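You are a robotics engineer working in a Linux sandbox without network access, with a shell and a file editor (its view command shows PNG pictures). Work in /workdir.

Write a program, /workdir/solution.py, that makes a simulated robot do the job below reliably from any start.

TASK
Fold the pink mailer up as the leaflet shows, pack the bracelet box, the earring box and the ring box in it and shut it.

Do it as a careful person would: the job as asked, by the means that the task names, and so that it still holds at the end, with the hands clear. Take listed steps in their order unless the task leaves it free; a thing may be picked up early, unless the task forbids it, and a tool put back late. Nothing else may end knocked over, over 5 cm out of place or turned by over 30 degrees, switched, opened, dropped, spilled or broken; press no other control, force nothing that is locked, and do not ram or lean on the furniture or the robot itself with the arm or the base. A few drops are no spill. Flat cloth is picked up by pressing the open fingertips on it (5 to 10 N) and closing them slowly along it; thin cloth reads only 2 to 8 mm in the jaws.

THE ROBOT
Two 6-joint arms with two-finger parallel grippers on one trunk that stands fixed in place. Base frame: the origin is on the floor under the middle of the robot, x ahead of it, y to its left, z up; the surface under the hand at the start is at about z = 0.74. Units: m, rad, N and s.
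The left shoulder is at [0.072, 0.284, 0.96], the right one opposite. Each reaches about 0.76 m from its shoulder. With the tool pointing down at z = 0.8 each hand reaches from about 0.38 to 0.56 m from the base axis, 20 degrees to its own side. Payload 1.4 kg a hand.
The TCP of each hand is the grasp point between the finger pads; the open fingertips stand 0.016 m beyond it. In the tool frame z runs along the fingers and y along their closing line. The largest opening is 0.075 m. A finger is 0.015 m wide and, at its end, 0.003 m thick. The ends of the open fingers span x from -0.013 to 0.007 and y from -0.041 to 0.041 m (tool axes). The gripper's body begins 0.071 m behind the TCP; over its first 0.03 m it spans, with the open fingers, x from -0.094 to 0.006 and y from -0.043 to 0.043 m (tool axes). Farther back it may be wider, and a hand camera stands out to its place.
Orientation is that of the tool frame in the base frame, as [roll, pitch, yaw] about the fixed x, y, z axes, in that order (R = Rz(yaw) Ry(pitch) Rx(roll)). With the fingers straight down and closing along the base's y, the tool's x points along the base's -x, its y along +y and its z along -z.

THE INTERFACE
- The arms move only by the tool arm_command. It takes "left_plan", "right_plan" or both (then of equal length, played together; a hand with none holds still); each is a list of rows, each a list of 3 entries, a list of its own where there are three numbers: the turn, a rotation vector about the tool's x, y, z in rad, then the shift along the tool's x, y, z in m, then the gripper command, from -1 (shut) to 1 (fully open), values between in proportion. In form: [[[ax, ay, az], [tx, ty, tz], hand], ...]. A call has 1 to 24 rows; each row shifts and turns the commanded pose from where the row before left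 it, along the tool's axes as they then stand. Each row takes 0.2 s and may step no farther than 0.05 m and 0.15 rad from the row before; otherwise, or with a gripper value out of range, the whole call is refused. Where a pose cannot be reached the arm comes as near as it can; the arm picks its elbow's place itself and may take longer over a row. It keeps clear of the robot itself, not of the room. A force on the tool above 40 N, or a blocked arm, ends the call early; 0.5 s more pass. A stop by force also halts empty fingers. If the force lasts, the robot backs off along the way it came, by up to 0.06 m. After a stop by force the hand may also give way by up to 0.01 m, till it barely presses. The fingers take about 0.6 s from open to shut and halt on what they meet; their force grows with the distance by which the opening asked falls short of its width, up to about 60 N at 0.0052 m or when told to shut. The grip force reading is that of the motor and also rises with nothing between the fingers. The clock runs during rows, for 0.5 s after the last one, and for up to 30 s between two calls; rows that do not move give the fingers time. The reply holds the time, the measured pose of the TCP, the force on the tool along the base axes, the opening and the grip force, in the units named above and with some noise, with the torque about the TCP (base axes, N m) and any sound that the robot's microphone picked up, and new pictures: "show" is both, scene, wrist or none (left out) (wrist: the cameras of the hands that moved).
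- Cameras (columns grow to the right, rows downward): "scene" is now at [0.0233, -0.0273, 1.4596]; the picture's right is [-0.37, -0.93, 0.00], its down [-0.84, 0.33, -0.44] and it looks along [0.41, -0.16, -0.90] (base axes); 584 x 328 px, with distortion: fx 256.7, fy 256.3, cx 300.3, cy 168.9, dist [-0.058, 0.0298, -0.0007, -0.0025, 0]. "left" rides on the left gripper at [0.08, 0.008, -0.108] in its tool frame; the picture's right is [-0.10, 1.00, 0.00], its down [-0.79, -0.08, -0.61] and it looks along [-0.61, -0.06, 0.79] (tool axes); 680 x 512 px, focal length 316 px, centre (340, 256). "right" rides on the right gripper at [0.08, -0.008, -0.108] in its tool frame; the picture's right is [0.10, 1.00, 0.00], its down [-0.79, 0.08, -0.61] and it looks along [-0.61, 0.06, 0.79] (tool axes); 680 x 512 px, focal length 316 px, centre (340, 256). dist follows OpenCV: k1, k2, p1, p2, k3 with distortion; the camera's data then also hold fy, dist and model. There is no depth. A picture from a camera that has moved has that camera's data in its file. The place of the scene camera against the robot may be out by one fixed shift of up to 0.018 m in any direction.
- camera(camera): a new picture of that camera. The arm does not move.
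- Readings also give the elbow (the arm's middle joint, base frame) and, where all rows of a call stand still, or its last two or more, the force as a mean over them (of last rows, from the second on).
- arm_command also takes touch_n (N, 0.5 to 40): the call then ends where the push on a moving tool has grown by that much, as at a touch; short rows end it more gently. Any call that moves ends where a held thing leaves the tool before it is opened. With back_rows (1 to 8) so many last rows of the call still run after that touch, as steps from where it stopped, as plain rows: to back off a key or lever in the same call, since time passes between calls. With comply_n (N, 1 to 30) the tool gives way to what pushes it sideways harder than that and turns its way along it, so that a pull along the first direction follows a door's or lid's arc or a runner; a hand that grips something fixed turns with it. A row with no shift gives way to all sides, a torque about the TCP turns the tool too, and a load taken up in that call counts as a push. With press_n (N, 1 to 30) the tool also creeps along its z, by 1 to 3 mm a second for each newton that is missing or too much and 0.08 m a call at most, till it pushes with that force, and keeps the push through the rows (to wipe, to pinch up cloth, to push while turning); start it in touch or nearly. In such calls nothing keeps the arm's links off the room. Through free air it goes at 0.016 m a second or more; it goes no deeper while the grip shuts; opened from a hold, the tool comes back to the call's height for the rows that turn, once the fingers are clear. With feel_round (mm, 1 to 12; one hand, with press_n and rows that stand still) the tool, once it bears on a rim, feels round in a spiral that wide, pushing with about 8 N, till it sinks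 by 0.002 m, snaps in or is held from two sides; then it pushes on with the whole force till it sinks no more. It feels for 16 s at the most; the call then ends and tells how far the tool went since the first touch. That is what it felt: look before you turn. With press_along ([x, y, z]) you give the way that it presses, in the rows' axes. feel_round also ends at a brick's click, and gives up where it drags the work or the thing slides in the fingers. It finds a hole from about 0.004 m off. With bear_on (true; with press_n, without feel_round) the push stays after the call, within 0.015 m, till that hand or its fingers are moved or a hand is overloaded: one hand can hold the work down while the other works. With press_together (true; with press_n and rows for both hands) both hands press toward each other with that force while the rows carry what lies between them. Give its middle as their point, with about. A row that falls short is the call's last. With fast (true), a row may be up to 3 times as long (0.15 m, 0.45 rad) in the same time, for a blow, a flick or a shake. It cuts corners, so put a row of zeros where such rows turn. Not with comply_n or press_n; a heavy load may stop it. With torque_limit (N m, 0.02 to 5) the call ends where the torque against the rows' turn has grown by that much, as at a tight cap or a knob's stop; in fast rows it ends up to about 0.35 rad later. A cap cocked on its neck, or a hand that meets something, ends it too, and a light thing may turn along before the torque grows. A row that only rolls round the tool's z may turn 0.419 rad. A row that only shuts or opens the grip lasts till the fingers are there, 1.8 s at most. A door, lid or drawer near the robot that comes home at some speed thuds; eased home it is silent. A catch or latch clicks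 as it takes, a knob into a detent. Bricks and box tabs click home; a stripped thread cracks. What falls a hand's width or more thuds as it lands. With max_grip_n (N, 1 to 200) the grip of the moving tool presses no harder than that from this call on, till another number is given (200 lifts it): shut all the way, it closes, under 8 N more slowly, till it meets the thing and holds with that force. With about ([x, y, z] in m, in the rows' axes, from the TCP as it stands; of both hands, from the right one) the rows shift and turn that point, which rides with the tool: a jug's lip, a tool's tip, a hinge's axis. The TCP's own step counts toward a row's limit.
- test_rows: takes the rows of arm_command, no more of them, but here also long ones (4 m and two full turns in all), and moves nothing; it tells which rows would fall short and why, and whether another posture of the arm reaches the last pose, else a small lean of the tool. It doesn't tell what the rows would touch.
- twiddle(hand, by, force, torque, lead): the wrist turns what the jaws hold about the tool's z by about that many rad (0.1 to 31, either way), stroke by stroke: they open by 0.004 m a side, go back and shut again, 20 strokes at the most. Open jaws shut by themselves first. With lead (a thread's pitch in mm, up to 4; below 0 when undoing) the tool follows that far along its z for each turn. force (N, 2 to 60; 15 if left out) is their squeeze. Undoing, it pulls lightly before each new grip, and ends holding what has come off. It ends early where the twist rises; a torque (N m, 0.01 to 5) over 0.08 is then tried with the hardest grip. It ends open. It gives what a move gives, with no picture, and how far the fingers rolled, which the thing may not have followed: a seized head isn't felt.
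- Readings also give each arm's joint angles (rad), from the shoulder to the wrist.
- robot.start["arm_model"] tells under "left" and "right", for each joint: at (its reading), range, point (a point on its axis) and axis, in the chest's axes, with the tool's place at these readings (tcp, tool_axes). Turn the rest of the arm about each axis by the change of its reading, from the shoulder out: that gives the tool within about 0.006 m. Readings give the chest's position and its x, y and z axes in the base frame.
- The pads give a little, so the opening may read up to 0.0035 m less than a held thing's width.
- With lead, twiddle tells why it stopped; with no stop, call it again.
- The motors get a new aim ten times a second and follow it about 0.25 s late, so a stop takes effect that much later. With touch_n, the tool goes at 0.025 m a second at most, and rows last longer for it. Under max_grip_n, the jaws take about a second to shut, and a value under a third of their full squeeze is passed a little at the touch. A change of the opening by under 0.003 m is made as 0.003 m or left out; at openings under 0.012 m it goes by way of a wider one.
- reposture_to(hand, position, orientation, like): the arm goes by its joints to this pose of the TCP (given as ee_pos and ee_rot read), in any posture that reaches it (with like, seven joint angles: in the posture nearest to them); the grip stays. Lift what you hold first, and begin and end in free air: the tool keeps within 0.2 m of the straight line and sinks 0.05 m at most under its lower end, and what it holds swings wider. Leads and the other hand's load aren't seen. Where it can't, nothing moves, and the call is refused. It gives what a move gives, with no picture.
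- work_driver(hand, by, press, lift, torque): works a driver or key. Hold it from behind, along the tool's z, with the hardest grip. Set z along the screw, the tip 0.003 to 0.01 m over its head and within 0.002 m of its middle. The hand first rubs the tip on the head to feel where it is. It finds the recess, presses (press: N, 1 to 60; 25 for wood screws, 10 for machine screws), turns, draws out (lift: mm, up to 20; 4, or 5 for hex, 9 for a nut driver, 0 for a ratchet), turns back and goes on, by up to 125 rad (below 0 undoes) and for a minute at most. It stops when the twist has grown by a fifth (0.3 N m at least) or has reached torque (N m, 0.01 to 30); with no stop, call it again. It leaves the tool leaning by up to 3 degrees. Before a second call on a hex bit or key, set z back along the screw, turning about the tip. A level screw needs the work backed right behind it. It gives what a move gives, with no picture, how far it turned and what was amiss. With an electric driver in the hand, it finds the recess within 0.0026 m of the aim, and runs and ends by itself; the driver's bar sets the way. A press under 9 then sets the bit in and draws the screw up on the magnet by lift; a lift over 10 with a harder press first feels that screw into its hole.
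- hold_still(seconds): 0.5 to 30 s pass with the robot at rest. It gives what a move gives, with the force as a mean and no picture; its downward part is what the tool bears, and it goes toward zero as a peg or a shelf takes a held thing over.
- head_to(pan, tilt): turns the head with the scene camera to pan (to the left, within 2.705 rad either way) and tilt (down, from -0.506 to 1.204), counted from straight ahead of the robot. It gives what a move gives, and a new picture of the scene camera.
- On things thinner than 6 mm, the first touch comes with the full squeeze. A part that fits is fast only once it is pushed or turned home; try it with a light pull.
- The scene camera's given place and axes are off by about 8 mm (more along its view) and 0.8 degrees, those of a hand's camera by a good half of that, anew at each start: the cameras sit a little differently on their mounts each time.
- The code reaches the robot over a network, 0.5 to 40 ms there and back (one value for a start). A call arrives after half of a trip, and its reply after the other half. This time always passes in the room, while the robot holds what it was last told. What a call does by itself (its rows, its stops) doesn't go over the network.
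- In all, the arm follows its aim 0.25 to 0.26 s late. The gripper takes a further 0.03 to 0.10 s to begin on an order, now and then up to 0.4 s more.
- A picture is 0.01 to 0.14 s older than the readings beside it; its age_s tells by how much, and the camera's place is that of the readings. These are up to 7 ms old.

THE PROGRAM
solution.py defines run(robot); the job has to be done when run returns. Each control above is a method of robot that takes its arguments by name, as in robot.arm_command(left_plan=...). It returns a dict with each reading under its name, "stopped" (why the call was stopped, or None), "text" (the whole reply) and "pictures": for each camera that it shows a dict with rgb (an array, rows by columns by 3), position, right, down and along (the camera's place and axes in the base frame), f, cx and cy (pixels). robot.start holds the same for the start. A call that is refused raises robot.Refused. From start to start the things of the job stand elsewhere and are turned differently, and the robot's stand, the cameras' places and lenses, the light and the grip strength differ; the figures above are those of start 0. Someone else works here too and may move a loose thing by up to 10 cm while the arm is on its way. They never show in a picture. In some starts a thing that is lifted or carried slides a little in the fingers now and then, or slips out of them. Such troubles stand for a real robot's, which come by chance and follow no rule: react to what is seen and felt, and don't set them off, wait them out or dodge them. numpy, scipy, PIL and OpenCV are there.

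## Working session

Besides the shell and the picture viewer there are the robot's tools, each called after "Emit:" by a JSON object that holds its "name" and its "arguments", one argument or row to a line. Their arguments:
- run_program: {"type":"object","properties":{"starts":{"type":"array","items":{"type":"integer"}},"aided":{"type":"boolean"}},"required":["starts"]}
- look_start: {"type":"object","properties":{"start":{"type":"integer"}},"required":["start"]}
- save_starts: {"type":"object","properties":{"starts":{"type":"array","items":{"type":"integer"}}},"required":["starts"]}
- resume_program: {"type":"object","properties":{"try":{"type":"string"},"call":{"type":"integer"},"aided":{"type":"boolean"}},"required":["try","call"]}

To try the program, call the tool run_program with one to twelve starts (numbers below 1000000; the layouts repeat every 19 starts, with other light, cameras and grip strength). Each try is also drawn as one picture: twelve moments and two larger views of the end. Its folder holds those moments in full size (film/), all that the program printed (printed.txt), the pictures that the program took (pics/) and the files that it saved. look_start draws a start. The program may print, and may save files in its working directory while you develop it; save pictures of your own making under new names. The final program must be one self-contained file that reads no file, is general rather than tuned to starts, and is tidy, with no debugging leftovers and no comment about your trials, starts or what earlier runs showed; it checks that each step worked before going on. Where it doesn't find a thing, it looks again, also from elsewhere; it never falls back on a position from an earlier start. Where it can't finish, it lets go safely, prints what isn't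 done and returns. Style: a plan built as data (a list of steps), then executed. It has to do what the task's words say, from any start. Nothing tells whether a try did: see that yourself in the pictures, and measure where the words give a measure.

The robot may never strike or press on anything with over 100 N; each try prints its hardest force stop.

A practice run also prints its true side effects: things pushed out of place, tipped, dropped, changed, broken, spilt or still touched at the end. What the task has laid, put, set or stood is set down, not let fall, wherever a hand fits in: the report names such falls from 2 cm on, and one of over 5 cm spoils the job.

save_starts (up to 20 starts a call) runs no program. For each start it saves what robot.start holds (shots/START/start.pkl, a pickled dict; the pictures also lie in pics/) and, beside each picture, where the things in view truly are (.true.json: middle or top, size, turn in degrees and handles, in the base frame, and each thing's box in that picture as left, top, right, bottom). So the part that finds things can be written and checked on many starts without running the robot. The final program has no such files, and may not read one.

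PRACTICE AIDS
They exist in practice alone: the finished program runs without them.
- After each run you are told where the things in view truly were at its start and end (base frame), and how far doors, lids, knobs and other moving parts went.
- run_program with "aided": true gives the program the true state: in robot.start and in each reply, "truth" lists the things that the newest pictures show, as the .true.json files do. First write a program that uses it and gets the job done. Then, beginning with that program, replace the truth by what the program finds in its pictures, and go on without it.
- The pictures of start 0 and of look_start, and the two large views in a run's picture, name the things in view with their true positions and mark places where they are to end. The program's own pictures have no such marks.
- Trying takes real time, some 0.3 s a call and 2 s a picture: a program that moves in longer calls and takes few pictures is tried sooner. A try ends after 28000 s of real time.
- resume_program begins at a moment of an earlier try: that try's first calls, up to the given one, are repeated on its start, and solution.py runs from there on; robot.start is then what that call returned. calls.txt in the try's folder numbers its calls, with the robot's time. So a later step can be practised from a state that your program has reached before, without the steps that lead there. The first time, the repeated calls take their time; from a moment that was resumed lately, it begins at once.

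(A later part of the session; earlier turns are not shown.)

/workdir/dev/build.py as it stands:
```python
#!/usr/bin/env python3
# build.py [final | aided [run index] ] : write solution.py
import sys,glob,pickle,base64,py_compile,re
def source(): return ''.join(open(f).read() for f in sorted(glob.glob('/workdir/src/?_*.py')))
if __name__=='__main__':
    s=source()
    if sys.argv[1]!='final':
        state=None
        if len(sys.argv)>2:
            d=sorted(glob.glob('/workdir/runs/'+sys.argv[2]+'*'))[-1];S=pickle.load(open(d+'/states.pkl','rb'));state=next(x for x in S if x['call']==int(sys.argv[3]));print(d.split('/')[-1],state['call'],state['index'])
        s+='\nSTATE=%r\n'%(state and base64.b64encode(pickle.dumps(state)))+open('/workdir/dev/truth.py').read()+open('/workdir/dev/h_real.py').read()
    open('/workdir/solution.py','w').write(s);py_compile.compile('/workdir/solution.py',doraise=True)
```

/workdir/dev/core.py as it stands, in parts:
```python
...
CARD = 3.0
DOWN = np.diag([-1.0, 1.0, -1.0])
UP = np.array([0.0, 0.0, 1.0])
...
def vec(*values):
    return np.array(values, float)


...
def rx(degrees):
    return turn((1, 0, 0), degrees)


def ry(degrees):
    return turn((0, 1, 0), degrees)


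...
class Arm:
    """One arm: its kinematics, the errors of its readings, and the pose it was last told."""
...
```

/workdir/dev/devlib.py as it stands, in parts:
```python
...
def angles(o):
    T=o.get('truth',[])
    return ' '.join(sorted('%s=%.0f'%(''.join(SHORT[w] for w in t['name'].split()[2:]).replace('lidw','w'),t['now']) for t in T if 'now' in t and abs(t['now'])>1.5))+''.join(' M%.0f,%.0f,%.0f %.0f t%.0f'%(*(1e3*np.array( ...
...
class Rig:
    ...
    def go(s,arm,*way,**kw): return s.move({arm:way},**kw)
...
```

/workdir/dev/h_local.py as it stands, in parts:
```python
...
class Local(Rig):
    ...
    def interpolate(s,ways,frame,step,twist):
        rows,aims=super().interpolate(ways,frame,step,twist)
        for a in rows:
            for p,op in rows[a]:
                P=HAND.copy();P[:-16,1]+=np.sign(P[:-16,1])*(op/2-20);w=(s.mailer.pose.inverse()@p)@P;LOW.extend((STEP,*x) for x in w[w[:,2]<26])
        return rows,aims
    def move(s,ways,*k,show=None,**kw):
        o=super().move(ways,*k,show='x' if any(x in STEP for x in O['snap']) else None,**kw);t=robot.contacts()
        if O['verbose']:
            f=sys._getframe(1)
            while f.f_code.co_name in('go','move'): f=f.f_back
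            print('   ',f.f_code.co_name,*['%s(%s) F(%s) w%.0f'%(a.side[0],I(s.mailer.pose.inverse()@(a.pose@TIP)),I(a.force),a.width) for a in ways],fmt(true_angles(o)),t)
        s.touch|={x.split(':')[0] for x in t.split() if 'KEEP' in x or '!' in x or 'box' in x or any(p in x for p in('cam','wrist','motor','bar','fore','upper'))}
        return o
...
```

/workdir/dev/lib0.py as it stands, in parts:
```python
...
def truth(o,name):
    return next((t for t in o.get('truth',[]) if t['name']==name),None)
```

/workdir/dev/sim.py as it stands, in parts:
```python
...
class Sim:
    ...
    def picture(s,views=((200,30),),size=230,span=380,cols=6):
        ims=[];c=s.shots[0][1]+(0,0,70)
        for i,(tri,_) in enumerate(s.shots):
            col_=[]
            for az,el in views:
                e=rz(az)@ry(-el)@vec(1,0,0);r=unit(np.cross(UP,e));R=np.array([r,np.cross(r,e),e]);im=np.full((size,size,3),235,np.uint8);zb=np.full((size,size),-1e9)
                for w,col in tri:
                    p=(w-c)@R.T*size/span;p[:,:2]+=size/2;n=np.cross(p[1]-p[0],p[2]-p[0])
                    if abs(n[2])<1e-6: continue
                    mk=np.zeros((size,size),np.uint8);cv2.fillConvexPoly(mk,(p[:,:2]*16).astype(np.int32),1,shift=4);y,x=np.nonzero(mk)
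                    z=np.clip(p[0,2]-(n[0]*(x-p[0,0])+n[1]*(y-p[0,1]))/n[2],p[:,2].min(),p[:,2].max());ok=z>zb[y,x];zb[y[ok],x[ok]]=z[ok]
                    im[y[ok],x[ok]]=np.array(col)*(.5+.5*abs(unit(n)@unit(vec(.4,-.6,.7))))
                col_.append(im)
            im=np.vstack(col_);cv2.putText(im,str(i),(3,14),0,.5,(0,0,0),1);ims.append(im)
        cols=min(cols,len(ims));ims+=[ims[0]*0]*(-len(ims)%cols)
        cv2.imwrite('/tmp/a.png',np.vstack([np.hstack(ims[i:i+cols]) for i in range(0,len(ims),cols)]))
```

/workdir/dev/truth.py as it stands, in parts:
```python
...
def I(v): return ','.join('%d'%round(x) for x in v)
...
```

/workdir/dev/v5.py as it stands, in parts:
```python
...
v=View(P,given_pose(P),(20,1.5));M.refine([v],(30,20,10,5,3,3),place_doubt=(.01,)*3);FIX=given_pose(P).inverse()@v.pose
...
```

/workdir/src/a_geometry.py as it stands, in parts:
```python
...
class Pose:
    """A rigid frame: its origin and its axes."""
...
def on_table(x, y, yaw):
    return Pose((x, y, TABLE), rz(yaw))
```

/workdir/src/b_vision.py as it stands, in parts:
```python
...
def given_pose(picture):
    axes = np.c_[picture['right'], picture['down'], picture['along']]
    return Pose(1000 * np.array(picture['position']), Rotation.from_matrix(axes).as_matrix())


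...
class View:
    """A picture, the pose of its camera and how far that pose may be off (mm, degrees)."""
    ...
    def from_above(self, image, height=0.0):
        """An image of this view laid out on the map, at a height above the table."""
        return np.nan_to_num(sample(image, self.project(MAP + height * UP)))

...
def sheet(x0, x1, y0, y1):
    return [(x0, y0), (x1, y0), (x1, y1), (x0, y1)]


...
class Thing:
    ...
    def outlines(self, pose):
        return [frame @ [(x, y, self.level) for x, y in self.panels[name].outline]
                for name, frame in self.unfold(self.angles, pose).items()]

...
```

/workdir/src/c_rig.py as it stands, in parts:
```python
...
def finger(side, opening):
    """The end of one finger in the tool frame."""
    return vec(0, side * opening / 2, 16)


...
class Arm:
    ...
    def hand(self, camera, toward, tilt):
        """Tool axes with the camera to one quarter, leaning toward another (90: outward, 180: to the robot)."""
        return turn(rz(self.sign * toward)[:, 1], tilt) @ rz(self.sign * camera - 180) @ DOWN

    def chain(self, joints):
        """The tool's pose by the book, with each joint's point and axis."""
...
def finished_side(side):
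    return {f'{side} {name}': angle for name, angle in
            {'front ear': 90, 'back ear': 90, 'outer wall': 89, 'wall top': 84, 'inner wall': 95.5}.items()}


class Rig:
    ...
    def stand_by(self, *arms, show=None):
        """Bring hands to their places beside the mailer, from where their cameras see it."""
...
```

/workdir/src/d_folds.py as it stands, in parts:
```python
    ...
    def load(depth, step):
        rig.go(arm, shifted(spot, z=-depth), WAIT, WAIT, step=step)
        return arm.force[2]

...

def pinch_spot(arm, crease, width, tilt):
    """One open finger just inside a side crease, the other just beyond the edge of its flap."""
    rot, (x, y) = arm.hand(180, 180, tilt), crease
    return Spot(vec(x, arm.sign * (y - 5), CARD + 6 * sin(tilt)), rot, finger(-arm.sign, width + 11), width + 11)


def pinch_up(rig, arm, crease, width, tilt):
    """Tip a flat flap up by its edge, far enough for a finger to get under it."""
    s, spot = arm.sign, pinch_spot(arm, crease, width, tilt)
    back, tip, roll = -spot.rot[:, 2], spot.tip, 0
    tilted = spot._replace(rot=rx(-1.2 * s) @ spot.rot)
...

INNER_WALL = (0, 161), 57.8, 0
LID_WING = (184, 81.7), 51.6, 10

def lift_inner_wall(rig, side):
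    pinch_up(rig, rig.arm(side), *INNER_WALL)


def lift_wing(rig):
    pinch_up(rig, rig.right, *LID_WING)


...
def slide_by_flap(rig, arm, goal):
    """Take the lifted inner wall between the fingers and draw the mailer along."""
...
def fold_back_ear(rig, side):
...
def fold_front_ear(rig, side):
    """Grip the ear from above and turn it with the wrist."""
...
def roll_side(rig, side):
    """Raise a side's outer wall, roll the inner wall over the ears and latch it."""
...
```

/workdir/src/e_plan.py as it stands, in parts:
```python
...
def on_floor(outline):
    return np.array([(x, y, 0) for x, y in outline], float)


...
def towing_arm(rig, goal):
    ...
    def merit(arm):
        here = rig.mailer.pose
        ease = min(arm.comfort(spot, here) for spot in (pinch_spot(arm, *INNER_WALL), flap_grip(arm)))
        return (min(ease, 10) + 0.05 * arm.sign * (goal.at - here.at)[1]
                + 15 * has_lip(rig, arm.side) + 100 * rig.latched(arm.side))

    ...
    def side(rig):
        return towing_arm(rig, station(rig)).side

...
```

```bash
cd /workdir/dev; tail -22 ../runs/066*/printed.txt | ./f3 | cut -c1-200; ./h_local.py state="'tray'" first=14 verbose=1 "put={'bracelet box':(480,-480,0),'earring box':(280,-490,0),'ring box':(270,420,0)}" 2>&1 | ./f3 | tail -48 | cut -c1-220
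```

```text
321 turn l(41,69,113) e(2,-5,3) F(-3,3,6) w2 Lw=109 Rw=92 lid=-6 M386,-6,743 -1 t1 
323 look Lw=110 Rw=92 lid=-6 M386,-6,743 -1 t1
324 back l(42,91,112) e(2,-1,2) F(0,0,6) w2 Lw=63 Rw=92 M386,-3,742 0 t0 
325 unstop r(85,-149,61) e(0,1,1) F(-6,2,2) 
326 at r(44,-2,205) e(-1,0,1) F(7,3,1) w62 Lw=63 Rw=92 lid=-6 tuck=58 M386,-3,742 0 t0 
327 take r(54,2,159) e(5,0,0) F(8,2,4) w38 Lw=61 Rw=92 lid=-6 tuck=116 M389,-5,741 2 t0 
328 let l(-10,119,126) e(0,-1,-1) F(4,-1,-4) w24 Lw=61 Rw=92 lid=-4 tuck=116 M389,-5,741 2 t0 
329 at l(40,118,132) e(0,0,-1) F(7,2,-2) Lw=61 Rw=92 lid=-3 tuck=115 M389,-5,741 2 t0 
330 fold l(28,81,134) e(-1,-2,0) F(4,3,-1) Lw=92 Rw=92 lid=-3 tuck=115 M389,-5,741 2 t0 
331 enter l(-11,80,100) e(1,-3,3) F(-1,2,2) r(-8,1,132) e(0,-1,-1) F(2,1,5) w31 Lw=89 Rw=92 lid=35 tuck=114 M385,-6,741 2 t0 
332 leave l(-11,132,115) e(0,0,-2) F(-4,-2,-1) Lw=87 Rw=92 lid=35 tuck=114 M385,-6,741 2 t0 
333 stop l(66,55,35) e(-1,0,0) F(6,0,-3) Lw=87 Rw=92 lid=35 tuck=114 M385,-6,741 2 t0 
334 down r(-25,0,108) e(1,-2,0) F(2,2,4) w31 Lw=88 Rw=92 lid=54 tuck=114 M386,-6,741 2 t0 
335 tuck r(-34,2,84) e(2,0,2) F(-1,-1,6) w31 Lw=88 Rw=92 lid=70 tuck=112 M387,-4,741 3 t0 
336 shut r(-30,-1,62) e(-1,-3,-3) F(-3,-3,4) w46 Lw=89 Rw=92 lid=91 tuck=88 M382,-7,741 4 t0 
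337 press r(-31,-4,60) e(-2,-6,-4) F(-4,-3,22) w46 Lw=89 Rw=92 lid=92 tuck=88 M382,-7,741 4 t0 
339 look Lw=89 Rw=92 lid=92 tuck=88 M382,-7,741 4 t0
340 unstop l(85,151,59) e(0,1,-1) F(-6,-2,2) 
341 up r(-28,2,136) e(1,0,-1) F(1,1,-4) w46 Lw=89 Rw=92 lid=92 tuck=88 M382,-7,741 4 t0 
342 l(-9,215,149) e(1,0,-1) F(3,1,-2) r(-9,-213,151) e(1,2,1) F(-5,0,-1) w46 Lw=89 Rw=92 lid=92 tuck=88 
343 look Lw=89 Rw=92 lid=92 tuck=88
345 look Lw=89 Rw=92 lid=92 tuck=88
 stand_by l(-10,215,149) F(1,1,-2) r(-10,-215,149) F(1,0,-2) Rw=97 lid=-3 
 lid_held l(63,63,103) F(-4,-1,3) w3 Rw=97 lid=-2 Lbody~llw:1 Lm0~lid:8 Lm1~llw:5 Lm1~lid:9 Lm2~llw:5 Lp0~lid:7 Lp1~llw:4 Lp1~lid:8 Lp2~llw:4 
 crease_tuck_flap r(112,-24,212) F(-4,-1,-1) Rw=97 lid=-2 Lm0~lid:8 Lm1~llw:5 Lm1~lid:9 Lm2~llw:5 Lp0~lid:7 Lp1~llw:4 Lp1~lid:8 Lp2~llw:5 
 crease_tuck_flap r(59,-6,159) F(-5,-3,3) w58 Rw=97 tuck=116 Lm0~lid:16 Lm1~llw:5 Lm1~lid:9 Lm2~llw:7 Lp0~lid:8 Lp1~llw:7 Lp1~lid:10 Lp2~llw:5 Rp0~tf:4 Rp1~tf:3 
 crease_tuck_flap r(74,-153,238) F(6,0,2) w58 Rw=97 lid=-2 tuck=62 Lm0~lid:7 Lm1~llw:4 Lm1~lid:5 Lm2~llw:7 Lp0~lid:7 Lp1~llw:6 Lp1~lid:8 Lp2~llw:5 Rp0~tf:3
 lid_held l(69,169,134) F(-5,-3,1) w40 Rw=97 lid=-2 tuck=62 
 113 17s fold the tuck flap: M376,-3,0 Rw=97 lid=-2 tuck=62
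 stand_by l(-10,215,149) F(1,1,-2) r(-10,-214,150) F(-5,1,0) Rw=97 lid=-2 tuck=62 
 backstop r(67,-55,35) F(5,0,-2) Rw=97 lid=-3 tuck=62 
 shut_lid l(61,106,107) F(-4,-4,1) w3 Rw=97 lid=-3 tuck=60 Lm0~llw:19 Lm1~llw:7 Lp0~llw:9 Lp1~llw:9 Rp2~bw:0
 shut_lid l(39,75,109) F(-1,4,2) w3 Lw=109 Rw=96 lid=-3 tuck=59 Lm0~llw:15 Lm1~llw:14 Lp0~llw:14 Lp1~llw:11 Rp1~bw:1 Rp2~bw:2
 shut_lid l(39,92,109) F(-1,-1,5) w3 Lw=61 Rw=96 lid=-2 tuck=59 Lm0~llw:14 Lm1~llw:10 Lp0~llw:12 Lp1~llw:11 Rp1~lid:3 Rp2~bw:3 
 backstop r(85,-151,60) F(-5,1,2) Lw=61 Rw=96 tuck=59 Lm0~llw:12 Lm1~llw:9 Lp0~llw:11 Lp1~llw:9
 shut_lid r(74,-2,202) F(1,0,0) w62 Lw=60 Rw=96 tuck=59 Lm0~llw:12 Lm1~llw:9 Lp0~llw:11 Lp1~llw:9
 shut_lid r(53,1,162) F(7,2,5) w38 Lw=60 Rw=96 tuck=113 Lm0~llw:10 Lm1~llw:9 Lp0~llw:10 Lp1~llw:10 Rm1~lid:1 Rp0~tf:3 
 shut_lid l(-10,120,127) F(4,0,-7) w24 Lw=60 Rw=96 lid=4 tuck=113 Rm0~lid:1 Rp0~tf:3
 shut_lid l(40,117,133) F(5,1,-1) Lw=60 Rw=96 lid=6 tuck=112 Rm0~lid:1 Rp0~tf:3
 shut_lid l(31,84,134) F(5,4,-1) Lw=95 Rw=96 lid=6 tuck=112 Lm0~llw:2 Lp0~llw:3 Rm0~lid:1 Rp0~tf:3
 shut_lid l(-11,82,99) F(-1,3,3) r(-7,-1,134) F(2,0,6) w31 Lw=93 Rw=96 lid=38 tuck=109 Lp0~llw:3 Rm0~lid:7 Rp0~tf:7 
 shut_lid l(-13,133,115) F(1,-1,-2) Lw=87 Rw=96 lid=38 tuck=109 Lp0~llw:2 Rm0~lid:5 Rp0~tf:5 liw~llw:1 
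 backstop l(66,55,34) F(4,0,-2) Lw=87 Rw=96 lid=37 tuck=110 Rm0~lid:3 Rp0~tf:5 liw~llw:1 
 shut_lid r(-34,2,84) F(-2,-2,7) w31 Lw=88 Rw=96 lid=70 tuck=111 Rm0~lid:5 Rp0~tf:5 liw~llw:2 
 shut_lid r(-35,10,79) F(-3,-5,20) w46 Lw=88 Rw=96 lid=78 tuck=94 Rm0~lid:24 Rp0~tf:4 bw~lwt:1 bw~rwt:1 box2~llw:24 fw~tf:2 liw~llw:1 
 shut_lid r(-33,12,78) F(-2,-4,24) w46 Lw=88 Rw=96 lid=78 tuck=93 Rm0~lid:26 box2~llw:27 fw~tf:1 
 backstop l(85,151,60) F(-5,-1,2) Lw=88 Rw=123 lid=85 tuck=92 Rm0~lid:28 Rp0~fw:7 bw~lwt:3 bw~rwt:3 box1~rlw:26 box2~liw:3 box2~llw:28 fw~tf:1 liw~llw:4 
 shut_lid r(-51,1,133) F(1,0,-1) w46 Lw=88 Rw=97 lid=79 tuck=95 Rm0~lid:8 Rp0~fw:7 bw~lwt:1 bw~rwt:1 box1~rlw:4 fw~tf:1 liw~llw:1 
 134 71s fold the left wing and shut the lid: M378,-1,2 Lw=88 Rw=97 lid=79 tuck=95 box1~rlw box2~liw box2~llw
 stand_by l(-10,215,149) F(1,1,-2) r(-10,-214,150) F(-5,1,0) Lw=88 Rw=97 lid=78 tuck=95 fw~tf:1 liw~llw:0 
 backstop r(66,-55,34) F(4,0,-2) Lw=88 Rw=97 lid=78 tuck=95 fw~tf:1 liw~llw:0 
 210 4s fold the left wing and shut the lid: M378,-1,2 Lw=88 Rw=97 lid=78 tuck=95
Trying to fold the left wing and shut the lid: the left hand cannot reach
 let_go r(66,-116,76) F(0,0,-2) Lw=88 Rw=97 lid=78 tuck=95 fw~tf:1 liw~llw:0 
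 let_go r(66,-176,119) F(-2,1,-1) Lw=88 Rw=97 lid=78 tuck=95 fw~tf:1 liw~llw:0 
 stand_by l(-11,214,149) F(1,-1,-2) r(-10,-215,149) F(1,0,-1) Lw=88 Rw=97 lid=77 tuck=95 fw~tf:1 liw~llw:0 
 backstop r(66,-55,34) F(4,0,-2) Lw=88 Rw=97 lid=77 tuck=95 fw~tf:1 liw~llw:0 
 221 3s fold the left wing and shut the lid: M378,-1,2 Lw=88 Rw=97 lid=77 tuck=95
Trying to fold the left wing and shut the lid: the left hand cannot reach
 let_go r(66,-116,76) F(0,0,-2) Lw=88 Rw=97 lid=77 tuck=95 fw~tf:1 liw~llw:0 
 let_go r(66,-177,119) F(-2,1,-1) Lw=88 Rw=97 lid=77 tuck=95 fw~tf:1 liw~llw:0 
 stand_by l(-11,214,149) F(1,-1,-2) r(-10,-215,149) F(1,0,-1) Lw=88 Rw=97 lid=76 tuck=95 fw~tf:1 liw~llw:0 
 backstop r(66,-55,34) F(4,0,-2) Lw=88 Rw=97 lid=76 tuck=95 fw~tf:1 liw~llw:0 
 231 3s fold the left wing and shut the lid: M378,-1,2 Lw=88 Rw=97 lid=76 tuck=95
Trying to fold the left wing and shut the lid: the left hand cannot reach
 let_go r(66,-116,76) F(0,0,-2) Lw=88 Rw=97 lid=76 tuck=95 fw~tf:1 liw~llw:0 
 let_go r(66,-177,119) F(-2,1,-1) Lw=88 Rw=97 lid=76 tuck=95 fw~tf:1 liw~llw:0 
 stand_by l(-11,214,149) F(1,-1,-2) r(-10,-215,149) F(1,0,-1) Lw=88 Rw=97 lid=75 tuck=95 fw~tf:1 liw~llw:0 
STOPPED could not fold the left wing and shut the lid
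end 241s real 72s
```

```bash
cd /workdir/dev; sed -i "s/fmt(true_angles(o)),t)/fmt(true_angles(o)),t,*([xyy(true_mailer(o).inverse()@true_box(o,n)) for n in s.packed] if O['verbose']>1 else []))/" h_local.py; ./h_local.py state="'tray'" first=14 verbose=2 "put={'bracelet box':(480,-480,0),'earring box':(280,-490,0),'ring box':(270,420,0)}" 2>&1 | ./f3 400| awk '{print $1,$2,$(NF-2),$(NF-1),$NF}' | sed -n 28,72p
```

```text
pick_up l(-109,420,6) lid=-14 4,4,0 1,-46,-180
pick_up l(-109,420,6) Lp1~box2:4 4,4,0 1,-46,-180
move_box l(-1,52,37) Lp1~box2:4 4,4,0 1,-46,-180
move_box l(0,52,21) Lp1~box2:4 4,4,0 1,-46,-180
move_box l(0,52,13) Lp1~box2:4 4,4,0 1,-46,-180
move_box l(1,51,9) Lp1~box2:4 4,4,0 1,-46,-180
move_box l(-1,53,37) lid=-14 4,4,0 1,-46,-180
look_at l(0,52,98) lid=-14 4,4,0 1,-46,-180
54 23s 4,4,0 1,-46,-180 1,52,180
stand_by l(-10,215,150) 4,4,0 1,-46,-180 1,52,180
lid_held l(62,64,101) 5,5,0 1,-45,-180 1,53,180
crease_right_wing r(101,-123,128) 5,5,0 1,-45,-180 1,53,180
crease_right_wing r(65,-67,131) 5,5,0 1,-45,-180 1,52,-180
crease_right_wing r(55,-51,132) 4,5,0 1,-45,-180 0,52,-180
crease_right_wing r(58,-51,132) 4,5,0 1,-45,-180 0,52,-180
crease_right_wing r(53,-138,132) 4,5,0 1,-45,-180 0,52,-180
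lid_held l(69,169,134) 4,5,0 1,-45,-180 0,52,-180
82 27s M378,0,0 Rw=97 lid=-3
stand_by l(-10,215,149) 4,5,0 1,-45,-180 0,52,-180
lid_held l(63,63,103) 4,6,0 1,-45,-180 0,53,-180
crease_tuck_flap r(112,-24,212) 4,6,0 1,-45,-180 0,53,-180
crease_tuck_flap r(59,-6,159) 4,6,0 1,-45,-180 0,53,-180
crease_tuck_flap r(74,-153,238) 4,6,0 1,-45,-180 0,53,-180
lid_held l(69,169,134) 4,6,0 1,-45,-180 0,53,-180
113 17s Rw=97 lid=-2 tuck=62
stand_by l(-10,215,149) 4,6,0 1,-45,-180 0,53,-180
backstop r(67,-55,35) 4,6,0 1,-45,-180 0,53,-180
shut_lid l(61,106,107) 4,5,0 1,-45,-180 0,53,-180
shut_lid l(39,75,109) 5,6,-2 1,-46,179 2,56,176
shut_lid l(39,92,109) 2,4,-8 1,-55,178 0,63,174
backstop r(85,-151,60) 2,4,-8 1,-55,178 -2,63,176
shut_lid r(74,-2,202) -1,3,-8 0,-58,176 -11,65,-180
shut_lid r(53,1,162) -1,3,-8 -1,-58,176 -12,64,-180
shut_lid l(-10,120,127) -1,3,-8 -1,-58,176 -12,65,-180
shut_lid l(40,117,133) -1,3,-8 -1,-58,176 -12,65,-180
shut_lid l(31,84,134) -1,3,-8 -1,-58,176 -12,64,-180
shut_lid l(-11,82,99) -2,3,-8 -1,-58,176 -12,64,-180
shut_lid l(-13,133,115) -2,3,-8 -1,-58,176 -12,64,-180
backstop l(66,55,34) -2,3,-8 -1,-58,176 -12,64,-180
shut_lid r(-34,2,84) -2,3,-8 -2,-59,176 -13,64,-180
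shut_lid r(-35,10,79) -2,2,-8 -2,-59,176 -11,63,-174
shut_lid r(-33,12,78) -2,1,-8 -2,-60,176 -9,61,-169
backstop l(85,151,60) -2,1,-8 4,-50,-176 2,55,-151
shut_lid r(-51,1,133) -2,1,-8 4,-50,-176 2,55,-151
134 71s box1~rlw box2~liw box2~llw
```

```bash
cd /workdir/dev; cat > h_dry.py <<'EOF'
#!/usr/bin/env python3
import sys,os,time,pickle,numpy as np
import build,lay2
G={'__name__':'sol'};exec(compile(build.source()+open('/workdir/dev/truth.py').read(),'sol','exec'),G);globals().update({k:v for k,v in G.items() if k[0]!='_'})
class Bot:
    start=pickle.load(open('/workdir/shots/13/start.pkl','rb'))
    class Refused(Exception): pass
CORN=np.array([(x,y,z) for x in(-94,6) for y in(-47,47) for z in(-85,-62)]+[(0,0,16)],float)
CAM=np.array([(x,y,z) for x in(-21,21) for y in(-21,21) for z in(-21,21)],float)@ry(-37).T+(88,0,-118)
class Dry(Rig):
    def reset(s): s.gap=0;s.margin=99;s.room=99;s.which=''
    def call(s,name,**k): return dict(stopped=None,text='',pictures={})
    def approach(s,arm,spot): s.go(arm,spot)
    def move(s,ways,frame=None,step=30,twist=7,**k):
        for a in ways:
            def solve(goal,joints,a=a):
                q,gap=Arm.solve(a,goal,joints);m=np.minimum(q-a.limits[:,0],a.limits[:,1]-q);s.gap=max(s.gap,gap)
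                if m.min()<s.margin: s.margin=m.min();s.which=a.side[0]+str(m.argmin())
                b=a.chain(q)[0];w=b@CORN;c=b@CAM;s.room=min(s.room,np.maximum(w[:,0]-184,w[:,2]-890).min(),np.maximum(c[:,0]-156,c[:,2]-845).min());a.last=q
                return q,min(gap,24)
            a.solve=solve;a.last=a.joints
        rows,aims=s.interpolate(ways,frame or s.mailer.pose,max(step,25),max(twist,7))
        for a in ways:
            del a.solve;a.told,a.opening=rows[a][-1];a.read=a.told;a.joints=a.last;a.aim=aims[a];a.width=60
def rig_at(pose,angles):
    r=Dry(Bot);r.reset()
    for a in r.arms: a.errors[6]=10
    r.mailer.pose=pose;r.mailer.angles.update(angles);r.stand_by(*r.arms);r.reset();return r
G['press']=lambda rig,arm,spot,force:(rig.go(arm,spot),spot.at-5*UP)[1]
A0={};A1={'right inner wall':18,'left inner wall':18,'right lid wing':16};A2={**A1,'front wall':22};A3={**A2,'back wall':74,'lid':-14};A4={**A3,'front wall':83}
A5={**A4,**finished_side('right'),'back wall':86};A6={**A5,**finished_side('left')};A7={**A6,'right lid wing':92,'tuck flap':58}
STEPS={'lipR':(lambda r:lift_inner_wall(r,'right'),A0,0),'lipL':(lambda r:lift_inner_wall(r,'left'),A0,0),'wing':(lift_wing,A0,0),'crease':(crease_front_wall,A1,0),'back':(raise_back_wall,A2,0),
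 'towL':(lambda r:slide_by_flap(r,r.left,r.mailer.pose),A1,0),'towR':(lambda r:slide_by_flap(r,r.right,r.mailer.pose),A1,0),
 'front':(raise_front_wall,A3,1),'Rbe':(lambda r:fold_back_ear(r,'right'),A4,1),'Lbe':(lambda r:fold_back_ear(r,'left'),A4,1),'Rfe':(lambda r:fold_front_ear(r,'right'),A4,1),'Lfe':(lambda r:fold_front_ear(r,'left'),A4,1),
 'sideR':(lambda r:roll_side(r,'right'),A4,1),'sideL':(lambda r:roll_side(r,'left'),A5,1),'Rw':(crease_right_wing,A6,2),'tuck':(crease_tuck_flap,A6,2),'shut':(shut_lid,A7,2)}
def trial(name,x,y,yaw):
    f,A,_=STEPS[name];r=rig_at(on_table(x,y,yaw),A);f(r);return '%3s%4.0f%s%4.0f'%('g%d'%r.gap if r.gap>1 else '',r.margin,r.which,r.room)
if __name__=='__main__':
    group=int(sys.argv[1]);poses=eval(sys.argv[2]);names=[n for n in STEPS if STEPS[n][2]==group]
    print(' '*14+''.join('%14s'%n for n in names))
    for p in poses: print('%14s'%I(p)+''.join(' '+trial(n,*p) for n in names),flush=True)
EOF
chmod +x h_dry.py; (./h_dry.py 0 "[(x,y,a) for x in(310,335,360,380) for y,a in((0,-15),(0,-10),(0,-5),(0,0),(20,-10),(-20,-10))]" > /tmp/d0.txt &  ./h_dry.py 1 "[(x,y,a) for x in(380,400,420) for y,a in((0,-8),(0,0),(0,8),(20,0),(-20,0))]"; wait; cat /tmp/d0.txt;  ./h_dry.py 2 "[(x,y,a) for x in(360,380,400) for y,a in((0,-8),(0,0),(0,8),(20,0),(-20,0))]")
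```

```text
                       front           Rbe           Lbe           Rfe           Lfe         sideR         sideL
      380,0,-8      28l3 -21      22r5  74      24l3  87       4r5  57      27l3  64      26l3  40      23l3  67
       380,0,0      31r2 -19      31r5  99      31l5  99      16r5  57      16l5  57      17l5  57      33l2  57
       380,0,8      29r3 -23      24r3  87      22l5  74      27r3  64       4l5  57       7l5  67      26r3  40
      380,20,0      33l3 -19      28r5  99      29l3  99      12r5  58      19l5  57      21l5  57      30l2  57
     380,-20,0      27r2 -19      29r3  99      28l5  99      19r5  57      12l5  58      14l5  57      32r3  57
      400,0,-8      25l3  -1      23r5  94      21l3  97       6r5  58      25l3  84      24l3  54      19l3  87
       400,0,0      33l3   1      30r3  99      30l3  99      18r5  70      18l5  70      18l5  77      32r3  77
       400,0,8      26r3  -3      21r3  97      23l5  94      25r3  84       6l5  58       8l5  87      24r3  54
      400,20,0      32l3   1      29r5  99      28l3  99      14r5  70      21l5  70      22l5  77      31l3  78
     400,-20,0      30r2   1      28r3  99      29l5  99      21r5  70      14l5  70      15l5  78      30r3  77
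      420,0,-8      22l3  19      21l3  99      19l3  99       8r5  78      22l3  99      21l3  74      16l3  99
       420,0,0      31l3  22      28r3  99      28l3  99      19r5  90      19l5  90      19l5  98      30r3  98
       420,0,8      24r3  17      18r3  99      21r3  99      22r3  99       8l5  78       9l5  99      21r3  74
      420,20,0      30l3  21      28l3  99      26l3  99      16r5  90      23l5  91      23l5  98      28l3  98
     420,-20,0      31r3  22      26r3  99      28r3  99      23r5  91      16l5  90      16l5  98      28r3  98
                        lipR          lipL          wing        crease          back          towL          towR
     310,0,-15      16r3   2      27l3  50 g102   0r3  71      13r4 -14      11r3  -3      22l3  99      20r2 -25
     310,0,-10      17r3  15      24l3  42 g67   0r3  81      11r4 -17      11r4   3      30l3  79      28r2 -14
      310,0,-5      18r3  20      22l3  35 g58   1r3  99       9r4 -20       9r4   3      35l3  54      37r2  -1
       310,0,0      20r3  28      20l3  28 g293   0r3  99       8r4 -21       8r4  -4      38l4  28      38r4  28
    310,20,-10      13r3  15      28l3  42 g88   0r3  82      13r4 -17      13r4   3      26l3  79      26r2 -14
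   310,-20,-10      20r3  15      20l3  42 g68   0r3  81       9r4 -17       9r4   3      33l3  80      31r2 -14
     335,0,-15      13r3  27      25l3  76 g89   0r3  87      13r4  11      13r4  22      19l3  99      25r2 -14
     335,0,-10      14r3  30      22l3  67 g290   0r3  98      11r4   8      11r4  21      27l3  99      34r2  -4
      335,0,-5      16r3  36      20l3  60 g59   1r3  99       9r4   5       9r4  21      34l3  79      38r4  24
       335,0,0      18r3  53      17l3  53 g48   5r3  99       8r4   4       8r4  21      38l3  53      38r3  53
    335,20,-10      11r3  31      26l3  67 g58   0r3  98      13r4   8      13r4  22      23l3  99      32r2  -4
   335,-20,-10      18r3  30      18l3  67 g62   0r3  97       9r4   8       9r4  21      30l3  99      37r2  -4
     360,0,-15      10r3  31      23l3  99 g293   0r3  99      13r4  36      13r4  42      14l3  99      31r2  -5
     360,0,-10      12r3  44      20l3  92 g49   8r3  99      11r4  33      11r4  40      23l3  99      38r4  21
      360,0,-5      13r3  61      17l3  85 g306   0r3  99       9r4  31       9r4  38      32l3  99      38r4  49
       360,0,0      15r3  78      15l3  78 g313   0r3  99       8r4  29       8r4  37      37l3  76      37r3  76
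    360,20,-10       8r3  44      24l3  92 g302   0r3  99      13r4  33      13r4  40      20l3  99      38r4  21
   360,-20,-10      15r3  44      16l3  92 g45   0r3  99       9r4  33       9r4  40      27l3  99      38r4  21
     380,0,-15       8r3  48      21l3  99 g57   0r3  99      13r4  56      13r4  63      10l3  99      36r2  14
     380,0,-10       9r3  64      18l3  99 g55   9r3  99      11r4  53      11r4  60      20l3  99      38r4  40
      380,0,-5      11r3  81      15l3  99 g55   9r3  99       9r4  51       9r4  58      29l3  99      38r4  69
       380,0,0      13r3  97      13l3  97 g62   0r3  99 g269   0r2  49 g199   0r2  58      35l3  96      35r3  96
    380,20,-10       5r3  64      22l3  99 g310   0r3  99      13r4  53      13r4  60      16l3  99      38r4  40
   380,-20,-10      13r3  64      13l3  99 g304   0r3  99       9r4  53       9r4  60      24l3  99      38r4  40
                          Rw          tuck          shut
      360,0,-8 g32   0l3  99 g32   0l3  99 g64   0l3  14
       360,0,0       5r5  99      14l3  99  g4   0l5  10
       360,0,8 g13   0r3  89       8r3  89  g5   0l2  -6
      360,20,0  g2   0r5  99       7l3  99 g15   0l3  11
     360,-20,0       9r3  99      15r3  99       3l2  10
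      380,0,-8 g57   0l3  99 g57   0l3  99 g99   0l3  35
       380,0,0       6r5  99      12l3  99  g4   0l3  29
       380,0,8 g38   0r3  99       4r3  99       2l2  10
      380,20,0       0r5  99       4l3  99 g23   0l3  29
     380,-20,0       6r3  99      13r3  99       7l2  29
      400,0,-8 g98   0l3  99 g98   0l3  99 g156   0l3  55
       400,0,0       7r5  99       8l3  99 g18   0l3  50
       400,0,8 g91   0r3  99  g5   0r3  99  g9   0r3  27
      400,20,0       1l3  99       1l3  99 g39   0l3  49
     400,-20,0       3r3  99      10r3  99       5l3  50
```

```bash
cd /workdir/runs; grep -l "wing_pinch(g,R)" */solution.py | head; for r in 03[5-9]*; do echo "== $r"; grep -E "roll|IK|ease|press" $r/printed.txt | cut -c1-150 | head -14; done; grep -n "def solve" -A16 ../dev/core.py
```

```text
038_start13/solution.py
039_start13/solution.py
== 035_start13
48 press 1 r d8.0 F23 z-1.8
   48 press A -5.9 z-1.8 B 5.9 z-3.7 w-r 11.8 F 5 26 tq -0.58 grip 0
61 press 3 r d11.8 F20 z-3.5
   61 press A -6.5 z-3.5 B 4.7 z-5.5 w-r 11.2 F 3 22 tq -0.33 grip 0
   65 roll 7 Ri=4 Rt=4  A -5.8 z-3.1 B -0.0 z3.4 w-r 6.1 F 4 21 tq -0.77 grip 6
   66 roll 14 Ri=7 Rt=7  A -5.9 z-3.0 B -1.6 z10.9 w-r 5.8 F 2 21 tq -0.76 grip 5
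   67 roll 21 Ri=16 Rt=7  A -3.8 z-2.5 B -4.2 z18.7 w-r 3.4 F -1 21 tq -0.74 grip 9
   68 roll 28 Ri=23 Rt=8  A -2.1 z-1.9 B -6.3 z26.4 w-r 2.8 F -2 18 tq -0.70 grip 7
   69 roll 35 Ri=7  A 4.2 z-0.4 B -15.7 z26.1 w-r -11.6 F -4 12 tq -0.20 grip 0
78 press 3 l d14.3 F21 z-4.8
   78 press A -6.2 z-4.8 B 4.3 z-6.9 w-r 10.6 F -0 23 tq 0.10 grip 0
   82 roll 7 Li=7 Ri=7  A -2.8 z-4.3 B 0.3 z1.8 w-r 3.4 F 2 23 tq -0.66 grip 10
   83 roll 14 Li=13 Lt=4 Ri=7  A -2.8 z-3.6 B -1.3 z10.1 w-r 3.1 F 2 22 tq -0.62 grip 8
   84 roll 21 Li=23 Ri=7  A 3.0 z-2.6 B -3.4 z17.5 w-r -2.6 F -1 19 tq -0.37 grip 17
== 036_start13
71 press 1 r d6.6 F19 z-1.7
   71 press A -4.7 z-1.7 B 6.1 z-3.5 w-r 10.9 F 6 21 tq -0.62 grip 0
   75 roll 14 f=16  A -3.8 z-1.2 B -2.0 z13.1 w-r 3.4 F 5 16 tq -0.71 grip 6
   76 roll 24 f=3  A 4.5 z-0.9 B -10.0 z19.5 w-r -10.1 F -2 7 tq -0.15 grip 0
84 press 2 r d10.3 F16 z-3.1
   84 press A -7.0 z-3.1 B 3.9 z-5.2 w-r 10.9 F 3 17 tq -0.48 grip 0
   88 roll 14 Ri=8 Rt=8 f=3  A -5.3 z-2.6 B -1.1 z11.6 w-r 5.8 F 1 19 tq -0.69 grip 6
   89 roll 45 Ri=48 Rt=2 f=3  A 9.8 z5.4 B -15.3 z40.5 w-r -9.8 F -0 11 tq -0.34 grip 9
97 press 2 l d11.0 F16 z-3.7
   97 press A -5.6 z-3.8 B 5.0 z-5.9 w-r 10.6 F 2 18 tq -0.13 grip 0
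   101 roll 14 Li=11 Lt=5 Ri=16 f=3  A -3.3 z-3.4 B -0.9 z10.5 w-r 4.0 F 3 19 tq -0.58 grip 5
   102 roll 45 Li=47 Lt=3 Ri=16 f=3  A 7.2 z2.9 B -15.7 z40.1 w-r -6.8 F -1 12 tq -0.27 grip 9
== 037_start13
125 press 1 r d8.0 F20 z-2.1
   125 press A -5.5 z-2.2 B 5.1 z-3.8 w-r 10.6 F 6 21 tq -0.57 grip 0
   129 roll 14 Li=20 Ri=20 f=19  A -3.3 z-2.3 B -2.5 z12.4 w-r 2.5 F 3 20 tq -0.79 grip 9
   130 roll 22 Li=20 Ri=20 f=6  A 1.9 z-1.0 B -13.1 z16.8 w-r -11.6 F -0 13 tq -0.19 grip 0
== 038_start13
136 press 4 r d15.3 F16 z-5.1
   136 press A -7.7 z-5.1 B 3.6 z-6.9 w-r 11.4 F 1 18 tq 0.00 grip 0
   140 roll 14 Li=20  A -0.9 z-3.9 B -9.3 z6.3 w-r -7.2 F -3 16 tq -0.33 grip 0
== 039_start13
137 press 4 r d16.6 F15 z-5.0
   137 press A -8.2 z-5.0 B 3.2 z-6.9 w-r 11.4 F 1 17 tq -0.04 grip 0
   141 ease A -5.2 z-5.3 B -0.7 z-2.7 w-r 4.5 F 5 19 tq -0.53 grip 10
   142 roll 14 Li=20 Ri=20 Rw=17  A -4.5 z-4.8 B -2.0 z7.8 w-r 3.9 F 3 19 tq -0.62 grip 8
   IK miss right 36 [ 30.6  83.5  24.7  84.9 124.4  39.7]
   IK miss right 43 [ 31.5  84.1  24.7  82.3 126.9  41.6]
   IK miss right 52 [ 32.3  84.7  24.7  81.4 129.2  43.5]
   143 roll 44 Li=20 Rw=43  A 1.2 z-3.5 B -14.7 z26.8 w-r -4.8 F 7 22 tq -1.81 grip 14
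   IK miss right 54 [ 32.3  84.8  24.   81.7 129.2  43.6]
   IK miss right 60 [ 32.3  83.4  24.   82.  129.2  43.5]
   IK miss right 51 [ 31.   81.9  24.   84.9 125.4  40.5]
261:    def solve(self, goal, joints):
262-        """Joint readings that truly put the tool at goal, and the distance left."""
263-        for _ in range(40):
264-            book, points, axes = self.chain(joints)
265-            gap = self.corrected(book, joints).change_to(goal) * (1, 1, 1, 3, 3, 3)
266-            if np.linalg.norm(gap) < 0.05:
267-                break
268-            slope = np.r_[np.radians(np.cross(axes, book.at - points)).T, 3 * axes.T]
269-            step = slope.T @ np.linalg.solve(slope @ slope.T + 0.01 * np.eye(6), gap)
270-            joints = np.clip(joints + step * min(1, 20 / np.abs(step).max()), *self.limits.T)
271-        return joints, np.linalg.norm(gap)
272-
273-    def calibrate(self, sights, blank):
274-        """Fit the reading errors to sights of the flat blank and of the fingertips."""
275-        def misfit(errors):
276-            gaps = [errors / self.SPREAD]
277-            for view, read, joints, width, seen, spread, tips in sights:
```

```bash
cd /workdir/src; python - <<'EOF'
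p='d_folds.py';s=open(p).read()
s=s.replace('''def pinch_spot(arm, crease, width, tilt):
    """One open finger just inside a side crease, the other just beyond the edge of its flap."""
    rot, (x, y) = arm.hand(180, 180, tilt), crease
    return Spot(vec(x, arm.sign * (y - 5), CARD + 6 * sin(tilt)), rot, finger(-arm.sign, width + 11), width + 11)


def pinch_up(rig, arm, crease, width, tilt):
    """Tip a flat flap up by its edge, far enough for a finger to get under it."""
    s, spot = arm.sign, pinch_spot(arm, crease, width, tilt)
''','''def pinch_spot(s, x, y, width, tilt):
    """One open finger just inside a crease on side s, the other just beyond the edge of its flap."""
    return Spot(vec(x, s * (y - 5), CARD + 6 * sin(tilt)), ry(-tilt) @ DOWN, finger(-s, width + 11), width + 11)


def pinch_up(rig, arm, s, x, y, width, tilt):
    """Tip a flat flap up by its edge, far enough for a finger to get under it."""
    spot = pinch_spot(s, x, y, width, tilt)
''')
s=s.replace("INNER_WALL = (0, 161), 57.8, 0\nLID_WING = (184, 81.7), 51.6, 10","INNER_WALL = 0, 161, 57.8, 0\nLID_WING = 184, 81.7, 51.6, 10")
s=s.replace("pinch_up(rig, rig.arm(side), *INNER_WALL)","pinch_up(rig, rig.arm(side), SIDES[side], *INNER_WALL)").replace("pinch_up(rig, rig.right, *LID_WING)","pinch_up(rig, rig.left, -1, *LID_WING)")
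open(p,'w').write(s)
p='e_plan.py';s=open(p).read()
s=s.replace("pinch_spot(arm, *INNER_WALL)","pinch_spot(arm.sign, *INNER_WALL)")
open(p,'w').write(s)
EOF
cd ../dev; python - <<'EOF'
import re
s=open('h_dry.py').read()
s=s.replace("s.which=a.side[0]+str(m.argmin())","s.which=a.side[0]+str(m.argmin());f=sys._getframe(3);s.line=(f if f.f_code.co_name!='go' else f.f_back).f_lineno")
s=s.replace("'%3s%4.0f%s%4.0f'%('g%d'%r.gap if r.gap>1 else '',r.margin,r.which,r.room)","'%3s%4.0f%s%4.0f @%d'%('g%d'%r.gap if r.gap>1 else '',r.margin,r.which,r.room,r.line)")
s=s.replace("names=[n for n in STEPS if STEPS[n][2]==group]","names=[n for n in STEPS if STEPS[n][2]==group] if group>=0 else sys.argv[3].split()")
open('h_dry.py','w').write(s)
EOF
(./h_dry.py -1 "[(x,y,a) for x in(310,335,360,380) for y,a in((0,-15),(0,-10),(0,-3),(20,-10),(-20,-10))]" wing > /tmp/d0.txt & ./h_dry.py 2 "[(x,y,a) for x in(355,375) for y in(-5,-25,-45) for a in(-4,0,4,8)]"; wait; cat /tmp/d0.txt); python -c "
import build;L=build.source().split('\n')
import sys
for i,l in enumerate(L,1):
    if 'def lid_held' in l or 'def shut_lid' in l or 'def crease_right_wing' in l or 'def crease_tuck' in l: print(i,l)"
```

```text
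                          Rw          tuck          shut
     355,-5,-4  g3   0r5  99 @1257       6l3  99 @1228 g16   0l3  11 @1282
      355,-5,0       7r5  99 @1262      15l4  99 @1228       0l5  10 @1282
      355,-5,4       6r3  98 @1255      13r3  98 @1273  g1   0l2  -2 @1305
      355,-5,8 g13   0r3  88 @1255       8r3  88 @1273  g7   0l2  -6 @1305
    355,-25,-4       6r5  99 @1262      14l3  99 @1228       1l3  10 @1282
     355,-25,0       8r3  99 @1255      15r3  99 @1273       3l2  10 @1294
     355,-25,4       1r3  98 @1255      10r3  98 @1273       3l2  -2 @1305
     355,-25,8 g32   0r3  88 @1255       6r3  88 @1273       2l2 -10 @1305
    355,-45,-4      11r3  99 @1255      15l4  99 @1228       7l2  10 @1294
     355,-45,0       4r3  99 @1255      12r3  99 @1273       6l2  10 @1305
     355,-45,4 g15   0r3  98 @1255       8r3  98 @1273       5l2  -3 @1305
     355,-45,8 g55   0r3  88 @1255       3r3  88 @1273       4l2 -10 @1305
     375,-5,-4       0r5  99 @1262       3l3  99 @1228 g32   0l3  27 @1282
      375,-5,0       8r5  99 @1262      15l3  99 @1228       2l5  24 @1282
      375,-5,4       2r3  99 @1255      10r3  99 @1273       3l2  17 @1305
      375,-5,8 g36   0r3  96 @1255       4r3  96 @1273       2l2   7 @1305
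    375,-25,-4       6r5  99 @1262      10l3  99 @1228 g10   0l3  27 @1282
     375,-25,0       6r3  99 @1255      13r3  99 @1273       7l2  24 @1294
     375,-25,4 g12   0r3  99 @1255       8r3  99 @1273       6l2  17 @1305
     375,-25,8 g63   0r3  96 @1255       2r3  96 @1273       3r3   6 @1291
    375,-45,-4       8r3  99 @1255      15r3  99 @1273       7l3  27 @1282
     375,-45,0       1r3  99 @1255      10r3  99 @1273       9l4  25 @1282
     375,-45,4 g33   0r3  99 @1255       5r3  99 @1273       6r3  17 @1291
     375,-45,8 g116   0r3  96 @1255       0r3  96 @1273       1r3   6 @1291
                        wing
     310,0,-15 g353   0l1  65 @910
     310,0,-10 g353   0l2  73 @910
      310,0,-3 g354   0l2  77 @910
    310,20,-10 g42   1l2  99 @913
   310,-20,-10 g68   6l2  99 @913
     335,0,-15 g355   0l2  93 @13
     335,0,-10 g356   0l1  99 @910
      335,0,-3 g360   0l1  99 @910
    335,20,-10 g354   0l1  91 @910
   335,-20,-10 g361   0l1  97 @910
     360,0,-15 g84   5l2  99 @913
     360,0,-10 g84   7l2  99 @913
      360,0,-3 g75  18l3  99 @13
    360,20,-10 g350   0l1  99 @910
   360,-20,-10 g85  17l3  99 @13
     380,0,-15 g86   8l3  99 @13
     380,0,-10 g96  11l3  99 @13
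      380,0,-3 g94   0l2  99 @910
    380,20,-10 g84   0l2  99 @13
   380,-20,-10 g108   0l2  99 @13
1224 def lid_held(rig, arm):
1243 def crease_right_wing(rig):
1265 def crease_tuck_flap(rig):
1277 def shut_lid(rig):
```

```bash
cd /workdir/dev; cat > t1.py <<'EOF'
from h_dry import *
r=rig_at(on_table(320,0,-10),{})
print(r.right.limits.T)
def maxroll(arm,s,M,tilt,x=184,yaw=0):
    sp=pinch_spot(s,x,81.7,51.6,tilt);q=arm.joints;out=-1
    for roll in range(0,60,2):
        rot=M.rot@rx(s*roll)@sp.rot;g=Pose(M@sp.at-rot@sp.tip,rot);q,gap=arm.solve(g,q);m=np.minimum(q-arm.limits[:,0],arm.limits[:,1]-q)
        if gap>.5 or m.min()<2: break
        out=roll
    return '%3d(j%d)'%(out,m.argmin())
for M in [(310,0,-10),(310,-40,-10),(310,-80,-10),(310,0,0),(310,-60,0),(335,0,-10),(360,0,-10),(360,-40,-10),(360,-80,-10),(360,0,0),(360,-60,0),(360,-60,10),(360,-120,10)]:
    print(M,*[maxroll(r.right,-1,on_table(*M),t) for t in(0,10,15,20,25,30)])
EOF
python t1.py
```

```text
[[-148.  -88.    2.  -88.    2. -118.]
 [ 173.  118.  175.   88.  178.  118.]]
(310, 0, -10)  22(j3)  32(j3)  38(j3)  42(j3)  48(j3)  52(j3)
(310, -40, -10)  28(j3)  40(j3)  44(j3)  50(j3)  54(j3)  58(j3)
(310, -80, -10)  34(j3)  46(j3)  50(j3)  56(j3)  58(j3)  58(j3)
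(310, 0, 0)  14(j3)  30(j3)  36(j3)  42(j3)  48(j3)  56(j3)
(310, -60, 0)  26(j3)  42(j3)  48(j3)  56(j3)  58(j3)  58(j4)
(335, 0, -10)  16(j3)  28(j3)  34(j3)  38(j3)  44(j3)  50(j3)
(360, 0, -10)   6(j3)  20(j3)  28(j3)  34(j3)  38(j3)  46(j3)
(360, -40, -10)  12(j3)  28(j3)  34(j3)  40(j3)  48(j3)  54(j3)
(360, -80, -10)  18(j3)  34(j3)  42(j3)  48(j3)  56(j3)  58(j3)
(360, 0, 0)  -1(j3)  12(j3)  22(j2)  30(j3)  38(j3)  46(j3)
(360, -60, 0)   0(j3)  26(j3)  36(j3)  46(j3)  54(j3)  58(j4)
(360, -60, 10)  -1(j3)  18(j2)  34(j3)  46(j2)  58(j3)  58(j4)
(360, -120, 10)  -1(j3)  42(j3)  56(j3)  58(j4)  58(j4)  58(j4)
```

```bash
cd /workdir/dev; python - <<'EOF'
import pickle,numpy as np
L=pickle.load(open('/tmp/low1.pkl','rb'))
from collections import defaultdict
D=defaultdict(list)
for n,*p in L: D[n].append(p)
for n,P in D.items():
    if 'pack' in n: continue
    P=np.array(P);P=P[P[:,2]<24]
    out=P[(abs(P[:,1])>150)|(P[:,0]<-120)]
    if not len(out): continue
    s=''
    for y0 in(0,150,200,250,300):
        Q=out[(abs(out[:,1])>=y0)&(abs(out[:,1])<(y0+50 if y0 else 150))]
        if len(Q): s+=' |Y|%d..%d X%d..%d z%d;'%(abs(Q[:,1]).min(),abs(Q[:,1]).max(),Q[:,0].min(),Q[:,0].max(),Q[:,2].min())
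    print(n[:30],s)
EOF
```

```text
lift an edge to pull by  |Y|150..195 X-6..12 z-16; |Y|224..230 X-6..12 z-12;
slide the mailer into place  |Y|200..243 X-6..13 z4;
lift the edge of the left inne  |Y|150..195 X-6..13 z-14; |Y|224..230 X-6..12 z-9;
crease the front wall  |Y|150..199 X64..275 z1; |Y|201..248 X64..275 z5; |Y|261..261 X175..275 z14;
raise the back wall  |Y|150..199 X64..275 z1; |Y|200..235 X64..275 z5;
raise the front wall  |Y|20..40 X-131..-122 z10;
fold the right back ear in  |Y|154..168 X81..91 z15; |Y|223..249 X19..80 z17; |Y|252..277 X22..80 z11;
fold the left back ear in  |Y|154..168 X80..88 z17; |Y|223..249 X19..79 z19; |Y|250..277 X20..79 z13;
roll the right side wall over   |Y|55..147 X-192..-129 z-15; |Y|153..160 X-190..-145 z-7; |Y|203..248 X-13..34 z2; |Y|264..298 X-13..87 z12; |Y|314..314 X-12..87 z12;
roll the left side wall over a  |Y|55..149 X-181..-128 z-14; |Y|156..156 X-179..-179 z-7; |Y|204..248 X-13..34 z2; |Y|264..298 X-13..87 z12; |Y|314..314 X-12..87 z12;
fold the right wing  |Y|200..200 X82..86 z20;
fold the tuck flap  |Y|200..200 X28..82 z20;
fold the left wing and shut th  |Y|223..236 X-9..87 z14; |Y|259..259 X27..87 z21;
```

```bash
cd /workdir/dev; cat > t2.py <<'EOF'
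from h_dry import *
import json
ims=[]
ks=eval(sys.argv[1])
for k in ks:
    st=pickle.load(open(f'/workdir/shots/{k}/start.pkl','rb'));P=st['pictures']['scene'];v=View(P,given_pose(P),(1,1))
    im=np.stack([v.from_above(P['rgb'][...,c].astype(np.float32)) for c in(2,1,0)],-1).astype(np.uint8).copy()
    px=lambda c:np.rint((c-MAP[0,0])[:,1::-1]/CELL).astype(np.int32)
    M=on_table(340,-30,-10)
    for c in BLANK.outlines(M): cv2.polylines(im,[px(c)],True,(0,0,255),1)
    cv2.polylines(im,[px(M@on_floor(sheet(64,275,-261,-150)))],True,(255,0,0),1)
    for x in(200,400,600): cv2.line(im,(0,int((x-100)/CELL)),(8,int((x-100)/CELL)),(0,0,0),1)
    im=im[::-1,::-1][:,40:].copy();cv2.putText(im,str(k),(5,20),0,.7,(0,0,0),2);ims.append(cv2.resize(im,None,fx=.8,fy=.8,interpolation=cv2.INTER_AREA))
ims+=[ims[0]*0]*(-len(ims)%4)
cv2.imwrite('/tmp/a.png',np.vstack([np.hstack(ims[i:i+4]) for i in range(0,len(ims),4)]))
EOF
python t2.py "range(19)"
```

```text
(no output)
```

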